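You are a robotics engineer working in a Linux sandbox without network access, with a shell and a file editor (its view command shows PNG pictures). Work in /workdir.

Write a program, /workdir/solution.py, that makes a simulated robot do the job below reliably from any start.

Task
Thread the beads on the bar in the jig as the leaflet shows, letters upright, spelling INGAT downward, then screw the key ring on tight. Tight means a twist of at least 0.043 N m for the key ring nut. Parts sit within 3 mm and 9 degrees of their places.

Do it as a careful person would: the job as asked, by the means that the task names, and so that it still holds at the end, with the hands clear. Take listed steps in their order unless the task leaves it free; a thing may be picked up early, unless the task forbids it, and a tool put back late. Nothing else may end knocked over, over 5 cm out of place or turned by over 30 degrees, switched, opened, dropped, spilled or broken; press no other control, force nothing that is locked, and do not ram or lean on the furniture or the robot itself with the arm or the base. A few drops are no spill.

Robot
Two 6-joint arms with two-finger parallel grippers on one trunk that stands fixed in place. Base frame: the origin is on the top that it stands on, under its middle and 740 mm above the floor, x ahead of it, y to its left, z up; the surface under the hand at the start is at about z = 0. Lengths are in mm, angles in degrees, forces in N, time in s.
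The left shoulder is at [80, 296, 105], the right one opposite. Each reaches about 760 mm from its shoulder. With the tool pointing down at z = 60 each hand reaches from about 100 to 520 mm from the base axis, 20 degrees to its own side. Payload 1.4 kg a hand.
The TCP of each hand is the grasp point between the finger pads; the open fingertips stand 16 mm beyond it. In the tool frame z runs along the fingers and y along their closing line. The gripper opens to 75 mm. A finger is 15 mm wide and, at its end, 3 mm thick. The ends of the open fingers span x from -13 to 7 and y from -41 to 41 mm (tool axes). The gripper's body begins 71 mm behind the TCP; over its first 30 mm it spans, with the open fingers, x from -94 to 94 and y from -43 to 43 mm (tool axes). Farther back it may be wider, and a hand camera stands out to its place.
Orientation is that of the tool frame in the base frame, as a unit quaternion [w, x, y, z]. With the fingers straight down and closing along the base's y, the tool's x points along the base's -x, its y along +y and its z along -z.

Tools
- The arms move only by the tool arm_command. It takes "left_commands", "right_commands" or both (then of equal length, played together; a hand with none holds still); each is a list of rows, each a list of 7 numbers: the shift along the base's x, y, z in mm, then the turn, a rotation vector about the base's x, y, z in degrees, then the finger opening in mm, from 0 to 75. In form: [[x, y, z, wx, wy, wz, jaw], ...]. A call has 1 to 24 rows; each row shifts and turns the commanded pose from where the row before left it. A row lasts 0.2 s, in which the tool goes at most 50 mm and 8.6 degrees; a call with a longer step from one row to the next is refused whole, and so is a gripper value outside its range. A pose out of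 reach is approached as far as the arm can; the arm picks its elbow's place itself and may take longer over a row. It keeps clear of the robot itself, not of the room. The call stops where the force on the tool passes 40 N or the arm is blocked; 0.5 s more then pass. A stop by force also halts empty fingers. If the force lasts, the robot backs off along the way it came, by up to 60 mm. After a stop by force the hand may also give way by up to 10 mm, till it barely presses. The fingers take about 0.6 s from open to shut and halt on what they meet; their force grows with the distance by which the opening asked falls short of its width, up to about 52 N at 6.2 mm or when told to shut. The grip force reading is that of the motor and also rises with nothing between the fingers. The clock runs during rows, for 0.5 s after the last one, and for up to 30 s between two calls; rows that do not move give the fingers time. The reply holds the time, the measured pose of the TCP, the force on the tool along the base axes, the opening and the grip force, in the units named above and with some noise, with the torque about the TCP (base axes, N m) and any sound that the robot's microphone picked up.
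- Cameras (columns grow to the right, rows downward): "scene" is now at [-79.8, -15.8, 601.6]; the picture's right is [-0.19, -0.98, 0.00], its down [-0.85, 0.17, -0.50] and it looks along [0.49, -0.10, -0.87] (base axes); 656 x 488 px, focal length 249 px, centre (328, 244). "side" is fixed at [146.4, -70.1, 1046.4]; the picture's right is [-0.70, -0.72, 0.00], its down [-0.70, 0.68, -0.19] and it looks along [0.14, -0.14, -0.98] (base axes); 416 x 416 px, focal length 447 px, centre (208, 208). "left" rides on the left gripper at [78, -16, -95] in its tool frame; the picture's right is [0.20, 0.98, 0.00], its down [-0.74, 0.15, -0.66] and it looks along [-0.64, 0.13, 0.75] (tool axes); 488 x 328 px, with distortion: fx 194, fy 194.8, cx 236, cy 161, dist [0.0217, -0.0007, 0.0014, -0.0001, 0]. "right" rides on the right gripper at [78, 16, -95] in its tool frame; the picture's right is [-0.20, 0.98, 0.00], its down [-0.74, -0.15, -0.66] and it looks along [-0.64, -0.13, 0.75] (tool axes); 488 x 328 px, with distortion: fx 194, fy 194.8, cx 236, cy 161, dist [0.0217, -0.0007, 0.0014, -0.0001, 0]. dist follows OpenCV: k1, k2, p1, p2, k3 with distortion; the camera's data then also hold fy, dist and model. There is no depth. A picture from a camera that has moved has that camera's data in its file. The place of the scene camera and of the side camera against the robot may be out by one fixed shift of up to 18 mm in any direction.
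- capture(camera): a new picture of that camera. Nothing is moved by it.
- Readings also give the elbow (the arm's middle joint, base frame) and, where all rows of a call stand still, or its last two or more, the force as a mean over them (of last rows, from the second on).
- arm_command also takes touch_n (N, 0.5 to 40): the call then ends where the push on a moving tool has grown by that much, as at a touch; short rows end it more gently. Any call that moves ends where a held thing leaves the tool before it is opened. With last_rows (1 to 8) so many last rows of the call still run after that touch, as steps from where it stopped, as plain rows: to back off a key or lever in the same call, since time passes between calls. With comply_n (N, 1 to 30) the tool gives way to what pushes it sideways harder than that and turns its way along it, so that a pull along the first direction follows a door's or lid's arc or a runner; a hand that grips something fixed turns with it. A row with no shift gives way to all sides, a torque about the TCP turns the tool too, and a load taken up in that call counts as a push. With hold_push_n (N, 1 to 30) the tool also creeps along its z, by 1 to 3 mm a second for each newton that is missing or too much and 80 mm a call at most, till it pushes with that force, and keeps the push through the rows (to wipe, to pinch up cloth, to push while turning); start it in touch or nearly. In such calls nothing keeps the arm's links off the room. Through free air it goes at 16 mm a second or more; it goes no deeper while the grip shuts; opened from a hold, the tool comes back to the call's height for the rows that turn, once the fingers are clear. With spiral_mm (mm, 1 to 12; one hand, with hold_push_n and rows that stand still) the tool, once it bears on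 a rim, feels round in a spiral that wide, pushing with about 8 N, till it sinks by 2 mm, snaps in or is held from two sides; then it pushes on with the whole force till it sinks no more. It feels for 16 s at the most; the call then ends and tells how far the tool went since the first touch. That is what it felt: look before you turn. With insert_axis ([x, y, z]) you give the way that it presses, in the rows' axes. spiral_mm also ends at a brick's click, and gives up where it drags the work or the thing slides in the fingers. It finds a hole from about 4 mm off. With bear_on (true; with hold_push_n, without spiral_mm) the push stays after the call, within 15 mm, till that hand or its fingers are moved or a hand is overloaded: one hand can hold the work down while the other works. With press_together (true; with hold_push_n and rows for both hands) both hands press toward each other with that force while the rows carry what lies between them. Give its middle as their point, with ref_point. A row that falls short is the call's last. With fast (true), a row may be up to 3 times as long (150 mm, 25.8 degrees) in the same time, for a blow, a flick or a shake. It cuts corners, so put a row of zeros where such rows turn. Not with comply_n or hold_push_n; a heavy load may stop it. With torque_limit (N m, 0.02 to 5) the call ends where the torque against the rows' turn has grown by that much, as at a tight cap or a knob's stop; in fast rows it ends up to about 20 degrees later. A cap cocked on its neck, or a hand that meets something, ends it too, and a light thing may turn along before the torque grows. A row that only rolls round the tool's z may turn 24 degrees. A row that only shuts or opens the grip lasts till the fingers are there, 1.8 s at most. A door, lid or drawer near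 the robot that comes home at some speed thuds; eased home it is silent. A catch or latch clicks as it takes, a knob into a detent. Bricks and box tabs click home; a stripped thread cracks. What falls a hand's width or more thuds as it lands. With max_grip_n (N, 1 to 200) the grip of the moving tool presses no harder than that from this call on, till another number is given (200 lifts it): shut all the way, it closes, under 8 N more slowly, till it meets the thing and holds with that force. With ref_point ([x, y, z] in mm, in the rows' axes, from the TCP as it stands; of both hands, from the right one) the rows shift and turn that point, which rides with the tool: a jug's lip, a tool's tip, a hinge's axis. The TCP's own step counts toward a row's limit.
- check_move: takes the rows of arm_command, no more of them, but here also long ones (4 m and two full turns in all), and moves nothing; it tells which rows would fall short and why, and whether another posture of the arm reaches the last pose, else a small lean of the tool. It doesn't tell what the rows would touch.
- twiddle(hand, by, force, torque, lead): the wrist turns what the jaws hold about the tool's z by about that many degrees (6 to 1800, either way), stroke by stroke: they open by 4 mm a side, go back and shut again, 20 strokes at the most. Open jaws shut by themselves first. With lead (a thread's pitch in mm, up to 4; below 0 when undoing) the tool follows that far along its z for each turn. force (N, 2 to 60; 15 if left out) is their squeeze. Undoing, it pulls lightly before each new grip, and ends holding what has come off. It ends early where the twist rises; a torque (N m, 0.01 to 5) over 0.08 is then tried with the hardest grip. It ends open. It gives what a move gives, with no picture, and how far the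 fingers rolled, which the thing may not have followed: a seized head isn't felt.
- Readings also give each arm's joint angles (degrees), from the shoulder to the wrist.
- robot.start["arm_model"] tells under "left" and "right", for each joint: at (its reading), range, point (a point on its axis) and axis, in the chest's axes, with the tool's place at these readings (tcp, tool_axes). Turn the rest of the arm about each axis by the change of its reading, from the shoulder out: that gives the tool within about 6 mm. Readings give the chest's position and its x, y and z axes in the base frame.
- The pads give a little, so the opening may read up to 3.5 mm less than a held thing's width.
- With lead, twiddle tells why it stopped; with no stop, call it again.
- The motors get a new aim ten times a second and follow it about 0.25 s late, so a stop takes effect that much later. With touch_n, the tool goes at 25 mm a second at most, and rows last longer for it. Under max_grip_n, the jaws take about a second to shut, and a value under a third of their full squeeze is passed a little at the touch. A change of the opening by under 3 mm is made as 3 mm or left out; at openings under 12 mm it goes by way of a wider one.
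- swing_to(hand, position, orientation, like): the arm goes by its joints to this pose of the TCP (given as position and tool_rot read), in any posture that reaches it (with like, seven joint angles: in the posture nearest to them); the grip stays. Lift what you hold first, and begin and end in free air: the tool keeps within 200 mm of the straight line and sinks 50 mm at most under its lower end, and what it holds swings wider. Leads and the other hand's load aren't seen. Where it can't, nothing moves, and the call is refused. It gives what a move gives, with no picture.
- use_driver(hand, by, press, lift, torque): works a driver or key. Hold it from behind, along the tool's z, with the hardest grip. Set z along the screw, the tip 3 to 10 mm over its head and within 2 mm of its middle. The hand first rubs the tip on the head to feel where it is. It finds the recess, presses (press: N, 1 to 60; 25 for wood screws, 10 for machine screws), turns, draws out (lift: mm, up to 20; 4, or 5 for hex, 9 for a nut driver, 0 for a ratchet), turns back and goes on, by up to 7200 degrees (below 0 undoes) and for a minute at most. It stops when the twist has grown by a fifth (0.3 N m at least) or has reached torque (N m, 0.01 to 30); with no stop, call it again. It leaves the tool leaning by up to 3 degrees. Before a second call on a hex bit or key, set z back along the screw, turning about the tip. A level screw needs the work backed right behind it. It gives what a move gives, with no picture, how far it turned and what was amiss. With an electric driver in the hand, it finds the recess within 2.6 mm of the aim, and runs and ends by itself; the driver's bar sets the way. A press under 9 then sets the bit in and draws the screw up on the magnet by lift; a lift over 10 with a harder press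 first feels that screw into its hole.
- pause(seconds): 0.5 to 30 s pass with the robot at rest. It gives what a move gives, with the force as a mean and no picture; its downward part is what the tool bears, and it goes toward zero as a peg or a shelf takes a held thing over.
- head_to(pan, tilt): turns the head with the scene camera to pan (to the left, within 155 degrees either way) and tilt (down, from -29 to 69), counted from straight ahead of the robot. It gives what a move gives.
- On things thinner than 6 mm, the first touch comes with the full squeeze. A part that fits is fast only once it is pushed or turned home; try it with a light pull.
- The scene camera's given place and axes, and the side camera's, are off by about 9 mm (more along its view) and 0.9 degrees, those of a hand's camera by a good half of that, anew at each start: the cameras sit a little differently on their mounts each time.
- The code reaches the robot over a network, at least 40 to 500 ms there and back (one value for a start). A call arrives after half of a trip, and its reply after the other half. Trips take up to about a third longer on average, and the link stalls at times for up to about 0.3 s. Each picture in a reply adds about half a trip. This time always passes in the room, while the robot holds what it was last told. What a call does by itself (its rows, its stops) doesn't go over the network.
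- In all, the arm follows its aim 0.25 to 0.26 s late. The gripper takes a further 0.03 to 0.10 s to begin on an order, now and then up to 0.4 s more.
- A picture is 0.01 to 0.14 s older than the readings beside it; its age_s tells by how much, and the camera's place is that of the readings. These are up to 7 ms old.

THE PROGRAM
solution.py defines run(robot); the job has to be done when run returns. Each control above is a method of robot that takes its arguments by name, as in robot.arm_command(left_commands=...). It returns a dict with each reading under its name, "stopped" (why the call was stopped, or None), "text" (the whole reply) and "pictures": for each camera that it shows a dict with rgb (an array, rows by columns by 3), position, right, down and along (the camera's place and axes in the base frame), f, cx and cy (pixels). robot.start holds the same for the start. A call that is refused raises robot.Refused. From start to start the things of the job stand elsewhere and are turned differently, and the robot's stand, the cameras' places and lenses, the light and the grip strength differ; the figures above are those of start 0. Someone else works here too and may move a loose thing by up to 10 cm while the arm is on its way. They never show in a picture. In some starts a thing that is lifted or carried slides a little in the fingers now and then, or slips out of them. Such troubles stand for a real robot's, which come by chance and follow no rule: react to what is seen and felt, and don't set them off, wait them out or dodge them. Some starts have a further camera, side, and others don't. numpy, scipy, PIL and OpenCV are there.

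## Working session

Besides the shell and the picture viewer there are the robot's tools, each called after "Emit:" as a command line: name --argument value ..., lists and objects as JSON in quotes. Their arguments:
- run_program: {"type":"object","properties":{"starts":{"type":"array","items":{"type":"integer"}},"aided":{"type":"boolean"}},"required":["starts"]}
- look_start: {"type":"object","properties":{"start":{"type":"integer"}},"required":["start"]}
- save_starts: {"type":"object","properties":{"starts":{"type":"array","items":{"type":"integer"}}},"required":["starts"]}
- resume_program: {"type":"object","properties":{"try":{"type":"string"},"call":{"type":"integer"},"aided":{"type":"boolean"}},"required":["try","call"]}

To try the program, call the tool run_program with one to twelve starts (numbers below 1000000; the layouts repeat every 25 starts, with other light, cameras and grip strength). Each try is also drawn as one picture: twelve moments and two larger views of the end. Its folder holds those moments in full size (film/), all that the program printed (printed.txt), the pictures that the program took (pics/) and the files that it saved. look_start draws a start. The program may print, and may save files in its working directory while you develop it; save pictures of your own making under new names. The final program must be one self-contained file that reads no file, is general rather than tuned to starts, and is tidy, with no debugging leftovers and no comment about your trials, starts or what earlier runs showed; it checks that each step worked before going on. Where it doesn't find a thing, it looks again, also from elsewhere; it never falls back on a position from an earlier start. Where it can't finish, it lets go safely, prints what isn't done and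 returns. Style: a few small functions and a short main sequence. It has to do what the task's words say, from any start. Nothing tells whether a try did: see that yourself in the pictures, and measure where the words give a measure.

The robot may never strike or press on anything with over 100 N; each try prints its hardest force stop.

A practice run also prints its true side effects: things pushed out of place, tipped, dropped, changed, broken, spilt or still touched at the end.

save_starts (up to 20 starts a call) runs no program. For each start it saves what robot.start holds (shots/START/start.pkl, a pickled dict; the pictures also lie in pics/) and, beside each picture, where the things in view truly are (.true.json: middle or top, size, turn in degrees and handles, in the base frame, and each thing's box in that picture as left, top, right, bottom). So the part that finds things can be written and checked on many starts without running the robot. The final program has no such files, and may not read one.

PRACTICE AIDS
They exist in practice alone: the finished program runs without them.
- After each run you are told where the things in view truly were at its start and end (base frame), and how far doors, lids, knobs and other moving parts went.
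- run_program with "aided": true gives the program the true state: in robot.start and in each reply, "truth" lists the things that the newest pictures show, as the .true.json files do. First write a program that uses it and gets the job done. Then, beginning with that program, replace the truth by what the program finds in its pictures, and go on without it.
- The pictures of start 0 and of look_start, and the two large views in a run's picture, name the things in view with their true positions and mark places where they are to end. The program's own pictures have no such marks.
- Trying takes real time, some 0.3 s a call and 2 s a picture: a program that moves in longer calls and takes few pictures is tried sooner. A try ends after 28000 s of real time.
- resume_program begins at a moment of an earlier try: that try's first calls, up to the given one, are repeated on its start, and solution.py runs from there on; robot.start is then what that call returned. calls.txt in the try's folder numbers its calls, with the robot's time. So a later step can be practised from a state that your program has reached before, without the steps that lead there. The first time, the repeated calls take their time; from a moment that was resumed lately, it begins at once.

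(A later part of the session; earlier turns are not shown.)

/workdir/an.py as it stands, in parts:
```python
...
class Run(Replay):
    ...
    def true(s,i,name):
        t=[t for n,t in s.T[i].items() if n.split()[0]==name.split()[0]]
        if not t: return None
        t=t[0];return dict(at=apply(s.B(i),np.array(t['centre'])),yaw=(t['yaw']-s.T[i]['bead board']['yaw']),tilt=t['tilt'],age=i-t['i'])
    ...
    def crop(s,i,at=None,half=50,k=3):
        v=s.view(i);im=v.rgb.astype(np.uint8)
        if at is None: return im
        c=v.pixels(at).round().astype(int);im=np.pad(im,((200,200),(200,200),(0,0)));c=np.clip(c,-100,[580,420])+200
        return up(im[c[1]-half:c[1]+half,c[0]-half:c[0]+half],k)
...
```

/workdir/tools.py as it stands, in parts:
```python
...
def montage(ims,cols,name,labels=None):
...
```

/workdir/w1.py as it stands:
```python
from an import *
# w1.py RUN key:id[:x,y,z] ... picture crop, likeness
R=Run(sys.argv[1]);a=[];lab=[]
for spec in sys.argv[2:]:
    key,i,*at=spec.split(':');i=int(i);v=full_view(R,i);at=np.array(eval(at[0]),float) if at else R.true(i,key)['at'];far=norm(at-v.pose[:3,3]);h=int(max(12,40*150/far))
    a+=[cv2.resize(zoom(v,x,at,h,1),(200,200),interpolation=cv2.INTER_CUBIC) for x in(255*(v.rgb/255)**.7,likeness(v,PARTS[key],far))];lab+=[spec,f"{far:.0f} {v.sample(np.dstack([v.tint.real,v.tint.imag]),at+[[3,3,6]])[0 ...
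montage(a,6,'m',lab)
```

```bash
cd /workdir && export OMP_NUM_THREADS=1 OPENBLAS_NUM_THREADS=1; python3 an.py 027_start101 70 100; python3 an.py 027_start101 295 345; python3 w1.py 027_start101 blue:79:121.6,-49.5,15 blue:79:160,45,15 blue:82:160,45,15 blue:84:160,45,15 teal:84:160,45,15 blue:82:121.6,-49.5,15
```

```text
69-73 slip_over_tip True jaw 13.9 held [ 1.4 -0.  13.6] e[ 0.1 -0.1  0.4] tilt 1/1 dyaw 0 true [  0.    0.2 137. ] 
65-75 thread  
75-77F is_on_bar purple bead True  none 
48-77F bring_on_bar  
79-79F recognise blue bead -1.0 [207.4 -66.5  15. ] e[ 85.8 -17.    0. ] tilt 90/0 dyaw 40 
79-79F examine blue bead False [211.7 -64.8  15. ] e[ 90.  -15.3   0. ] tilt 0/0 dyaw 9 
79-79F recognise blue bead 1.9 [159.6  45.2  15. ] e[38.  94.7  0. ] tilt 0/0 dyaw 28 
79-79F locate blue bead True [159.6  45.2  15. ] e[38.  94.7  0. ] tilt 0/0 dyaw 28 
82-82F recognise blue bead 1.7 [159.6  45.2  15. ] e[38.  94.7  0. ] tilt 0/0 dyaw 27 
82-82F examine blue bead True [159.6  45.2  15. ] e[38.  94.7  0. ] tilt 0/0 dyaw 27 
84-84F recognise blue bead 1.7 [159.3  45.   15. ] e[37.7 94.5 -0. ] tilt 0/0 dyaw 31 
84-84F examine blue bead True [159.5  45.2  15. ] e[37.9 94.7  0. ] tilt 0/0 dyaw 30 
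77-84F inspect blue bead True [159.5  45.2  15. ] e[37.9 94.7  0. ] tilt 0/0 dyaw 30 
77-84F find blue bead None [159.5  45.2  15. ] e[37.9 94.7  0. ] tilt 0/0 dyaw 30 
84-84F best_plan ease 0.4 threads False jaw 27.0 
87-87F recognise blue bead 2.1 [159.7  45.   15. ] e[38.1 94.5 -0. ] tilt 0/0 dyaw 27 
87-87F examine blue bead True [159.5  45.   15. ] e[37.9 94.5 -0. ] tilt 0/0 dyaw 28 
89-89F recognise blue bead 2.0 [160.  45.  15.] e[38.4 94.5  0. ] tilt 0/0 dyaw 30 
89-89F examine blue bead True [159.7  45.1  15. ] e[38.  94.6  0. ] tilt 0/0 dyaw 28 
84-89F approach blue bead True [159.7  45.1  15. ] e[38.  94.6  0. ] tilt 0/0 dyaw 28 
282-295 thread  
295-297F is_on_bar pink bead True  none 
269-297F bring_on_bar  
300-300F recognise white bead 1.8 [ -21.2 -130.     8.5] e[-0.7 -0.6  0.5] tilt 80/80 dyaw -25 
300-300F examine white bead True [ -21.2 -130.     8.5] e[-0.7 -0.6  0.5] tilt 80/80 dyaw -27 
302-302F recognise white bead 1.8 [ -20.9 -129.8    8.5] e[-0.4 -0.4  0.5] tilt 80/80 dyaw -20 
302-302F examine white bead True [ -21.  -129.8    8.5] e[-0.5 -0.4  0.5] tilt 80/80 dyaw -28 
297-302F inspect white bead True [ -21.  -129.8    8.5] e[-0.5 -0.4  0.5] tilt 80/80 dyaw -28 
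297-302F find white bead None [ -21.  -129.8    8.5] e[-0.5 -0.4  0.5] tilt 80/80 dyaw -28 
302-302F best_plan ease 8.0 threads False jaw 30.0 
302-303 approach white bead None [ -21.  -129.8    8.5] e[-0.5 -0.4  0.5] tilt 80/80 dyaw -28 Trouble('the left arm was stopped: out of reach')
303-305 free_hand  
307-307F recognise white bead 1.6 [ -21.2 -129.9    8.5] e[-0.7 -0.5  0.5] tilt 80/80 dyaw -28 
307-307F examine white bead True [ -21.2 -129.9    8.5] e[-0.7 -0.5  0.5] tilt 80/80 dyaw -31 
309-309F recognise key ring -0.1 [ -20.4 -128.3    6.8] e[ 95.1 -29.   -8.2] tilt 90/90 dyaw -55 
309-309F recognise white bead 1.5 [ -20.8 -129.7    8.5] e[-0.3 -0.3  0.5] tilt 80/80 dyaw -16 
309-309F examine white bead True [ -20.9 -129.7    8.5] e[-0.4 -0.3  0.5] tilt 80/80 dyaw -26 
305-309F inspect white bead True [ -20.9 -129.7    8.5] e[-0.4 -0.3  0.5] tilt 80/80 dyaw -26 
305-309F find white bead None [ -20.9 -129.7    8.5] e[-0.4 -0.3  0.5] tilt 80/80 dyaw -26 
309-309F best_plan ease 8.0 threads False jaw 30.0 
311-311u recognise white bead 2.0 [ -20.7 -130.4    8.5] e[-0.2 -1.   0.5] tilt 80/80 dyaw -21 
311-311u examine white bead True [ -20.9 -129.8    8.5] e[-0.4 -0.4  0.5] tilt 80/80 dyaw -24 
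313-313u recognise white bead 1.5 [ -19.8 -130.6    8.5] e[ 0.7 -1.2  0.5] tilt 80/80 dyaw -21 
313-313u examine white bead True [ -20.7 -129.9    8.5] e[-0.2 -0.5  0.5] tilt 80/80 dyaw -23 
309-313u approach white bead True [ -20.7 -129.9    8.5] e[-0.2 -0.5  0.5] tilt 80/80 dyaw -23 
313-321 take None jaw 15.0 held [-0.4 -0.  12.3] e[ 0.4 -0.4  0.8] tilt 80/80 dyaw -25 true [ -22.6 -110.1   49. ] 
321-324F carry None jaw 15.0 held [-0.4 -0.  12.3] e[-1.1  0.2 -0.2] tilt 15/16 dyaw 9 true [-142.1  -14.6   57. ] 
321-331 set_down  
334-334F recognise white bead 2.2 [-142.2  -34.9   15. ] e[-0.8  0.5 -0. ] tilt 0/0 dyaw 2 
334-334F examine white bead True [-142.2  -34.9   15. ] e[-0.8  0.5 -0. ] tilt 0/0 dyaw -13 
336-336F recognise white bead 2.4 [-142.1  -35.    15. ] e[-0.7  0.4  0. ] tilt 0/0 dyaw 6 
336-336F examine white bead True [-142.1  -34.9   15. ] e[-0.7  0.5  0. ] tilt 0/0 dyaw -6 
331-336F inspect white bead True [-142.1  -34.9   15. ] e[-0.7  0.5  0. ] tilt 0/0 dyaw -6 
331-336F find white bead None [-142.1  -34.9   15. ] e[-0.7  0.5  0. ] tilt 0/0 dyaw -6 
336-336F best_plan ease 8.0 threads True jaw 30.0 
338-338F recognise white bead 2.2 [-142.1  -34.9   15. ] e[-0.7  0.5  0. ] tilt 0/0 dyaw -17 
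338-338F examine white bead True [-142.1  -34.9   15. ] e[-0.7  0.5  0. ] tilt 0/0 dyaw -1 
340-340F recognise white bead 2.0 [-142.1  -34.7   15. ] e[-0.7  0.7  0. ] tilt 0/0 dyaw 11 
340-340F examine white bead True [-142.1  -34.9   15. ] e[-0.7  0.5 -0. ] tilt 0/0 dyaw -2 
336-340F approach white bead True [-142.1  -34.9   15. ] e[-0.7  0.5 -0. ] tilt 0/0 dyaw -6 
340-345 take None jaw 16.0 held [ 0.5  0.  12.8] e[-0.4 -0.5 -0. ] tilt 0/0 dyaw -5 true [-142.1  -14.6   51. ] 
```

View /workdir/tmp/m.png

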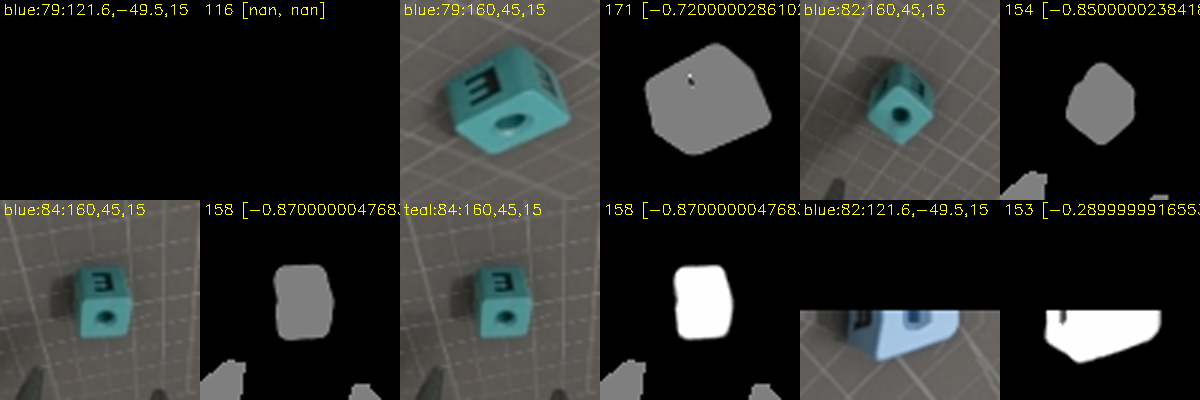

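```bash
cd /workdir && export OMP_NUM_THREADS=1 OPENBLAS_NUM_THREADS=1; python3 an.py 027_start101 345 420 | head -50; cat runs/027_start101/printed.txt; python3 - <<'E'
from an import *
R=Run('027_start101')
print(R.log[303][2]['text'][:1500])
print(len(R.log[303][1]['left_commands']))
for i in range(345,375): print(i,R.log[i][0],R.true(i,'white'))
E
```

```text
340-345 take None jaw 16.0 held [ 0.5  0.  12.8] e[-0.4 -0.5 -0. ] tilt 0/0 dyaw -5 true [-142.1  -14.6   51. ] 
345-347F carry None jaw 16.0 held [ 0.5  0.  12.8] e[-0.8 -1.4  0.1] tilt 1/1 dyaw -6 true [ -2.1  -0.5 161. ] 
349-354 slip_over_tip True jaw 16.0 held [ 0.5  0.  12.8] e[-0.5 -0.2 -0.3] tilt 1/1 dyaw -5 true [  0.    0.2 140. ] 
345-356 thread  
356-360F is_on_bar white bead False  none 
362-362F locate white bead False  none 
364-364F recognise white bead 0.0 [ 243.8 -143.6    8.5] e[ 243.8 -123.8 -117.5] tilt 80/0 dyaw -12 
364-364F recognise white bead 0.3 [ 208.6 -175.6    7. ] e[ 208.6 -155.8 -119. ] tilt 0/0 dyaw -31 
364-364F recognise white bead 0.4 [ 319.3 -145.1    8.5] e[ 319.3 -125.3 -117.5] tilt 80/0 dyaw -14 
364-364F locate white bead False  none 
366-366F recognise key ring 1.7 [-97.7 -88.5  14.8] e[-1.4  0.4 -0.2] tilt 90/90 dyaw -0 
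366-366F recognise white bead 0.0 [-97.3 -88.1  16.5] e[ -97.3  -68.3 -109.5] tilt 80/0 dyaw -44 
366-366F recognise white bead -0.0 [ 278.8 -132.5    8.5] e[ 278.8 -112.7 -117.5] tilt 80/0 dyaw 14 
366-366F recognise white bead 0.3 [ 210.1 -163.3    8.5] e[ 210.1 -143.5 -117.5] tilt 80/0 dyaw -19 
366-366F locate white bead False  none 
368-368F recognise white bead 0.6 [102.2  56.1  16.5] e[ 102.2   75.9 -109.5] tilt 80/0 dyaw 15 
368-368F recognise white bead 0.6 [113.4  43.4  16.5] e[ 113.4   63.2 -109.5] tilt 80/0 dyaw -30 
368-368F locate white bead False  none 
370-370F locate white bead False  none 
372-372F recognise white bead -0.4 [ 248.1 -130.9    8.5] e[ 248.1 -111.1 -117.5] tilt 80/0 dyaw -36 
372-372F recognise white bead 0.4 [ 209.6 -173.3    7. ] e[ 209.6 -153.5 -119. ] tilt 0/0 dyaw 15 
372-372F recognise white bead 0.7 [400.7  33.    7. ] e[ 400.7   52.8 -119. ] tilt 0/0 dyaw -26 
372-372F locate white bead False  none 
374-374F recognise key ring 2.5 [-97.  -88.4  14.8] e[-0.8  0.4 -0.2] tilt 90/90 dyaw -1 
374-374F recognise white bead 0.0 [-96.2 -86.2  16.5] e[ -96.2  -66.4 -109.5] tilt 80/0 dyaw -24 
374-374F recognise white bead 0.2 [ 208.2 -168.7    7. ] e[ 208.2 -148.9 -119. ] tilt 0/0 dyaw -34 
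374-374F recognise white bead -0.1 [ 225.6 -139.6    8.5] e[ 225.6 -119.8 -117.5] tilt 80/0 dyaw -7 
374-374F locate white bead False  none 
376-376F recognise white bead 0.4 [ 208.6 -172.8    7. ] e[ 208.6 -153.  -119. ] tilt 0/0 dyaw 29 
376-376F locate white bead False  none 
378-378F recognise white bead -0.0 [ 236.5 -207.5    8.5] e[ 236.5 -187.7 -117.5] tilt 80/0 dyaw 21 
378-378F recognise key ring 2.2 [-97.6 -88.2  14.8] e[-1.1  0.5 -0.2] tilt 90/90 dyaw 1 
378-378F recognise white bead 0.0 [-94.8 -89.   16.5] e[ -94.8  -69.2 -109.5] tilt 80/0 dyaw 40 
378-378F recognise white bead 0.1 [ 328.9 -204.8    8.5] e[ 328.9 -185.  -117.5] tilt 80/0 dyaw 28 
378-378F locate white bead False  none 
380-380F locate white bead False  none 
382-382F recognise white bead -0.2 [ 250.2 -136.5    8.5] e[ 250.2 -116.7 -117.5] tilt 80/0 dyaw 42 
382-382F locate white bead False  none 
385-385F recognise key ring 1.8 [-97.7 -88.1  14.8] e[-0.7  0.3 -0.2] tilt 90/90 dyaw 4 
385-385F recognise white bead 0.0 [-95.3 -83.1  16.5] e[ -95.3  -63.3 -109.5] tilt 80/0 dyaw -32 
385-385F recognise white bead -0.0 [ 235.1 -208.5    8.5] e[ 235.1 -188.7 -117.5] tilt 80/0 dyaw -3 
385-385F recognise white bead 0.4 [ 131.4 -289.7    8.5] e[ 131.4 -269.9 -117.5] tilt 80/0 dyaw -4 
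385-385F locate white bead False  none 
387-387F recognise white bead 0.4 [ 208.8 -178.7    7. ] e[ 208.8 -158.9 -119. ] tilt 0/0 dyaw 7 
387-387F locate white bead False  none 
390-390F locate white bead False  none 
392-392F recognise white bead 0.0 [ 233.2 -134.4    8.5] e[ 233.2 -114.6 -117.5] tilt 80/0 dyaw 44 
392-392F recognise key ring 0.9 [402.7  28.6   6.8] e[516.5 133.9  -8.2] tilt 90/90 dyaw -25 
392-392F recognise white bead 0.8 [401.7  31.9   8.5] e[ 401.7   51.7 -117.5] tilt 80/0 dyaw -14 
392-392F recognise white bead 0.0 [ 277.7 -138.6    8.5] e[ 277.7 -118.8 -117.5] tilt 80/0 dyaw 43 
Trying again: the left arm was stopped: out of reach.
Not done: thread the white bead, thread the key ring, tighten the key ring (the white bead is not to be found).
calls 452 cpu 204
clock: 727.6
left_position: [224.4, 166.3, 61.4]
left_tool_rot: [0.235, 0.321, 0.912, -0.095]
left_ft_force: [0.6, -0.5, 0.7]
left_torque: [0.01, 0.0, 0.02]
left_opening: 29.9
left_gripper_force: 0.1
left_joint angles: [37.8, -31.2, 0.0, 143.7, 38.2, 88.2, -0.5]
left_elbow: [-32.1, 372.0, 331.0]
left hand out of reach, approached as far as the arm can: row 15 (row 15: the arm would meet the robot's body; short by 2.0 mm and 4.0 degrees)
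right_position: [226.6, -300.1, 181.9]
right_tool_rot: [0.131, 0.001, 0.991, 0.0]
right_ft_force: [0.0, -0.3, -0.4]
right_torque: [-0.02, 0.0, -0.01]
right_opening: 75.1
right_gripper_force: 0.1
right_joint angles: [0.0, -25.2, 0.0, 110.2, 79.9, 90.0, 0.1]
right_elbow: [-31.9, -300.2, 343.9]
left joints allow a turn about the tool's z of: [130.0, -130.0]
chest position: [0.1, 0.1, 104.9]
chest axes: [[1.0, 0.0, 0.0], [0.0, 1.0, 0.0], [0.0, 0.0, 1.0]]
head pan, tilt: [9.5, 49.7]
19
345 arm_command {'at': array([-142.1,  -34.6,   51. ]), 'yaw': 6.0, 'tilt': 0, 'age': 0}
346 arm_command {'at': array([ -2.1, -20.5, 161. ]), 'yaw': 6.0, 'tilt': 1, 'age': 0}
347 capture {'at': array([ -2.1, -20.5, 161. ]), 'yaw': 6.0, 'tilt': 1, 'age': 0}
348 arm_command {'at': array([  0.7, -19.1, 158. ]), 'yaw': 5.0, 'tilt': 1, 'age': 0}
349 capture {'at': array([  0.7, -19.1, 158. ]), 'yaw': 5.0, 'tilt': 1, 'age': 0}
350 arm_command {'at': array([  0.7, -20.5, 151. ]), 'yaw': 5.0, 'tilt': 2, 'age': 0}
351 arm_command {'at': array([  0.7, -20.5, 151. ]), 'yaw': 4.0, 'tilt': 1, 'age': 0}
352 arm_command {'at': array([  0. , -19.8, 145. ]), 'yaw': 5.0, 'tilt': 1, 'age': 0}
353 arm_command {'at': array([ -0.7, -20.5, 140. ]), 'yaw': 5.0, 'tilt': 1, 'age': 0}
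354 arm_command {'at': array([  0. , -19.8, 140. ]), 'yaw': 4.0, 'tilt': 1, 'age': 0}
355 arm_command {'at': array([  0. , -19.8, 126. ]), 'yaw': 4.0, 'tilt': 0, 'age': 0}
356 arm_command {'at': array([  0. , -19.8, 126. ]), 'yaw': 4.0, 'tilt': 0, 'age': 0}
357 arm_command {'at': array([  0. , -19.8, 126. ]), 'yaw': 4.0, 'tilt': 0, 'age': 0}
358 capture {'at': array([  0. , -19.8, 126. ]), 'yaw': 4.0, 'tilt': 0, 'age': 0}
359 arm_command {'at': array([  0. , -19.8, 126. ]), 'yaw': 4.0, 'tilt': 0, 'age': 0}
360 capture {'at': array([  0. , -19.8, 126. ]), 'yaw': 4.0, 'tilt': 0, 'age': 0}
361 arm_command {'at': array([  0. , -19.8, 126. ]), 'yaw': 4.0, 'tilt': 0, 'age': 0}
362 capture {'at': array([  0. , -19.8, 126. ]), 'yaw': 4.0, 'tilt': 0, 'age': 0}
363 arm_command {'at': array([  0. , -19.8, 126. ]), 'yaw': 4.0, 'tilt': 0, 'age': 0}
364 capture {'at': array([  0. , -19.8, 126. ]), 'yaw': 4.0, 'tilt': 0, 'age': 0}
365 arm_command {'at': array([  0. , -19.8, 126. ]), 'yaw': 4.0, 'tilt': 0, 'age': 0}
366 capture {'at': array([  0. , -19.8, 126. ]), 'yaw': 4.0, 'tilt': 0, 'age': 0}
367 arm_command {'at': array([  0. , -19.8, 126. ]), 'yaw': 4.0, 'tilt': 0, 'age': 0}
368 capture {'at': array([  0. , -19.8, 126. ]), 'yaw': 4.0, 'tilt': 0, 'age': 0}
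369 arm_command {'at': array([  0. , -19.8, 126. ]), 'yaw': 4.0, 'tilt': 0, 'age': 0}
370 capture {'at': array([  0. , -19.8, 126. ]), 'yaw': 4.0, 'tilt': 0, 'age': 0}
371 arm_command {'at': array([  0. , -19.8, 126. ]), 'yaw': 4.0, 'tilt': 0, 'age': 0}
372 capture {'at': array([  0. , -19.8, 126. ]), 'yaw': 4.0, 'tilt': 0, 'age': 0}
373 arm_command {'at': array([  0. , -19.8, 126. ]), 'yaw': 4.0, 'tilt': 0, 'age': 0}
374 capture {'at': array([  0. , -19.8, 126. ]), 'yaw': 4.0, 'tilt': 0, 'age': 0}
```

```bash
cd /workdir && export OMP_NUM_THREADS=1 OPENBLAS_NUM_THREADS=1; python3 - <<'E'
from an import *
R=Run('027_start101')
a=[];lab=[]
for i in (297,347,349,358,360,362):
    a.append(R.crop(i));lab.append(str(i))
montage(a,3,'m',lab)
E
```

```text
(no output)
```

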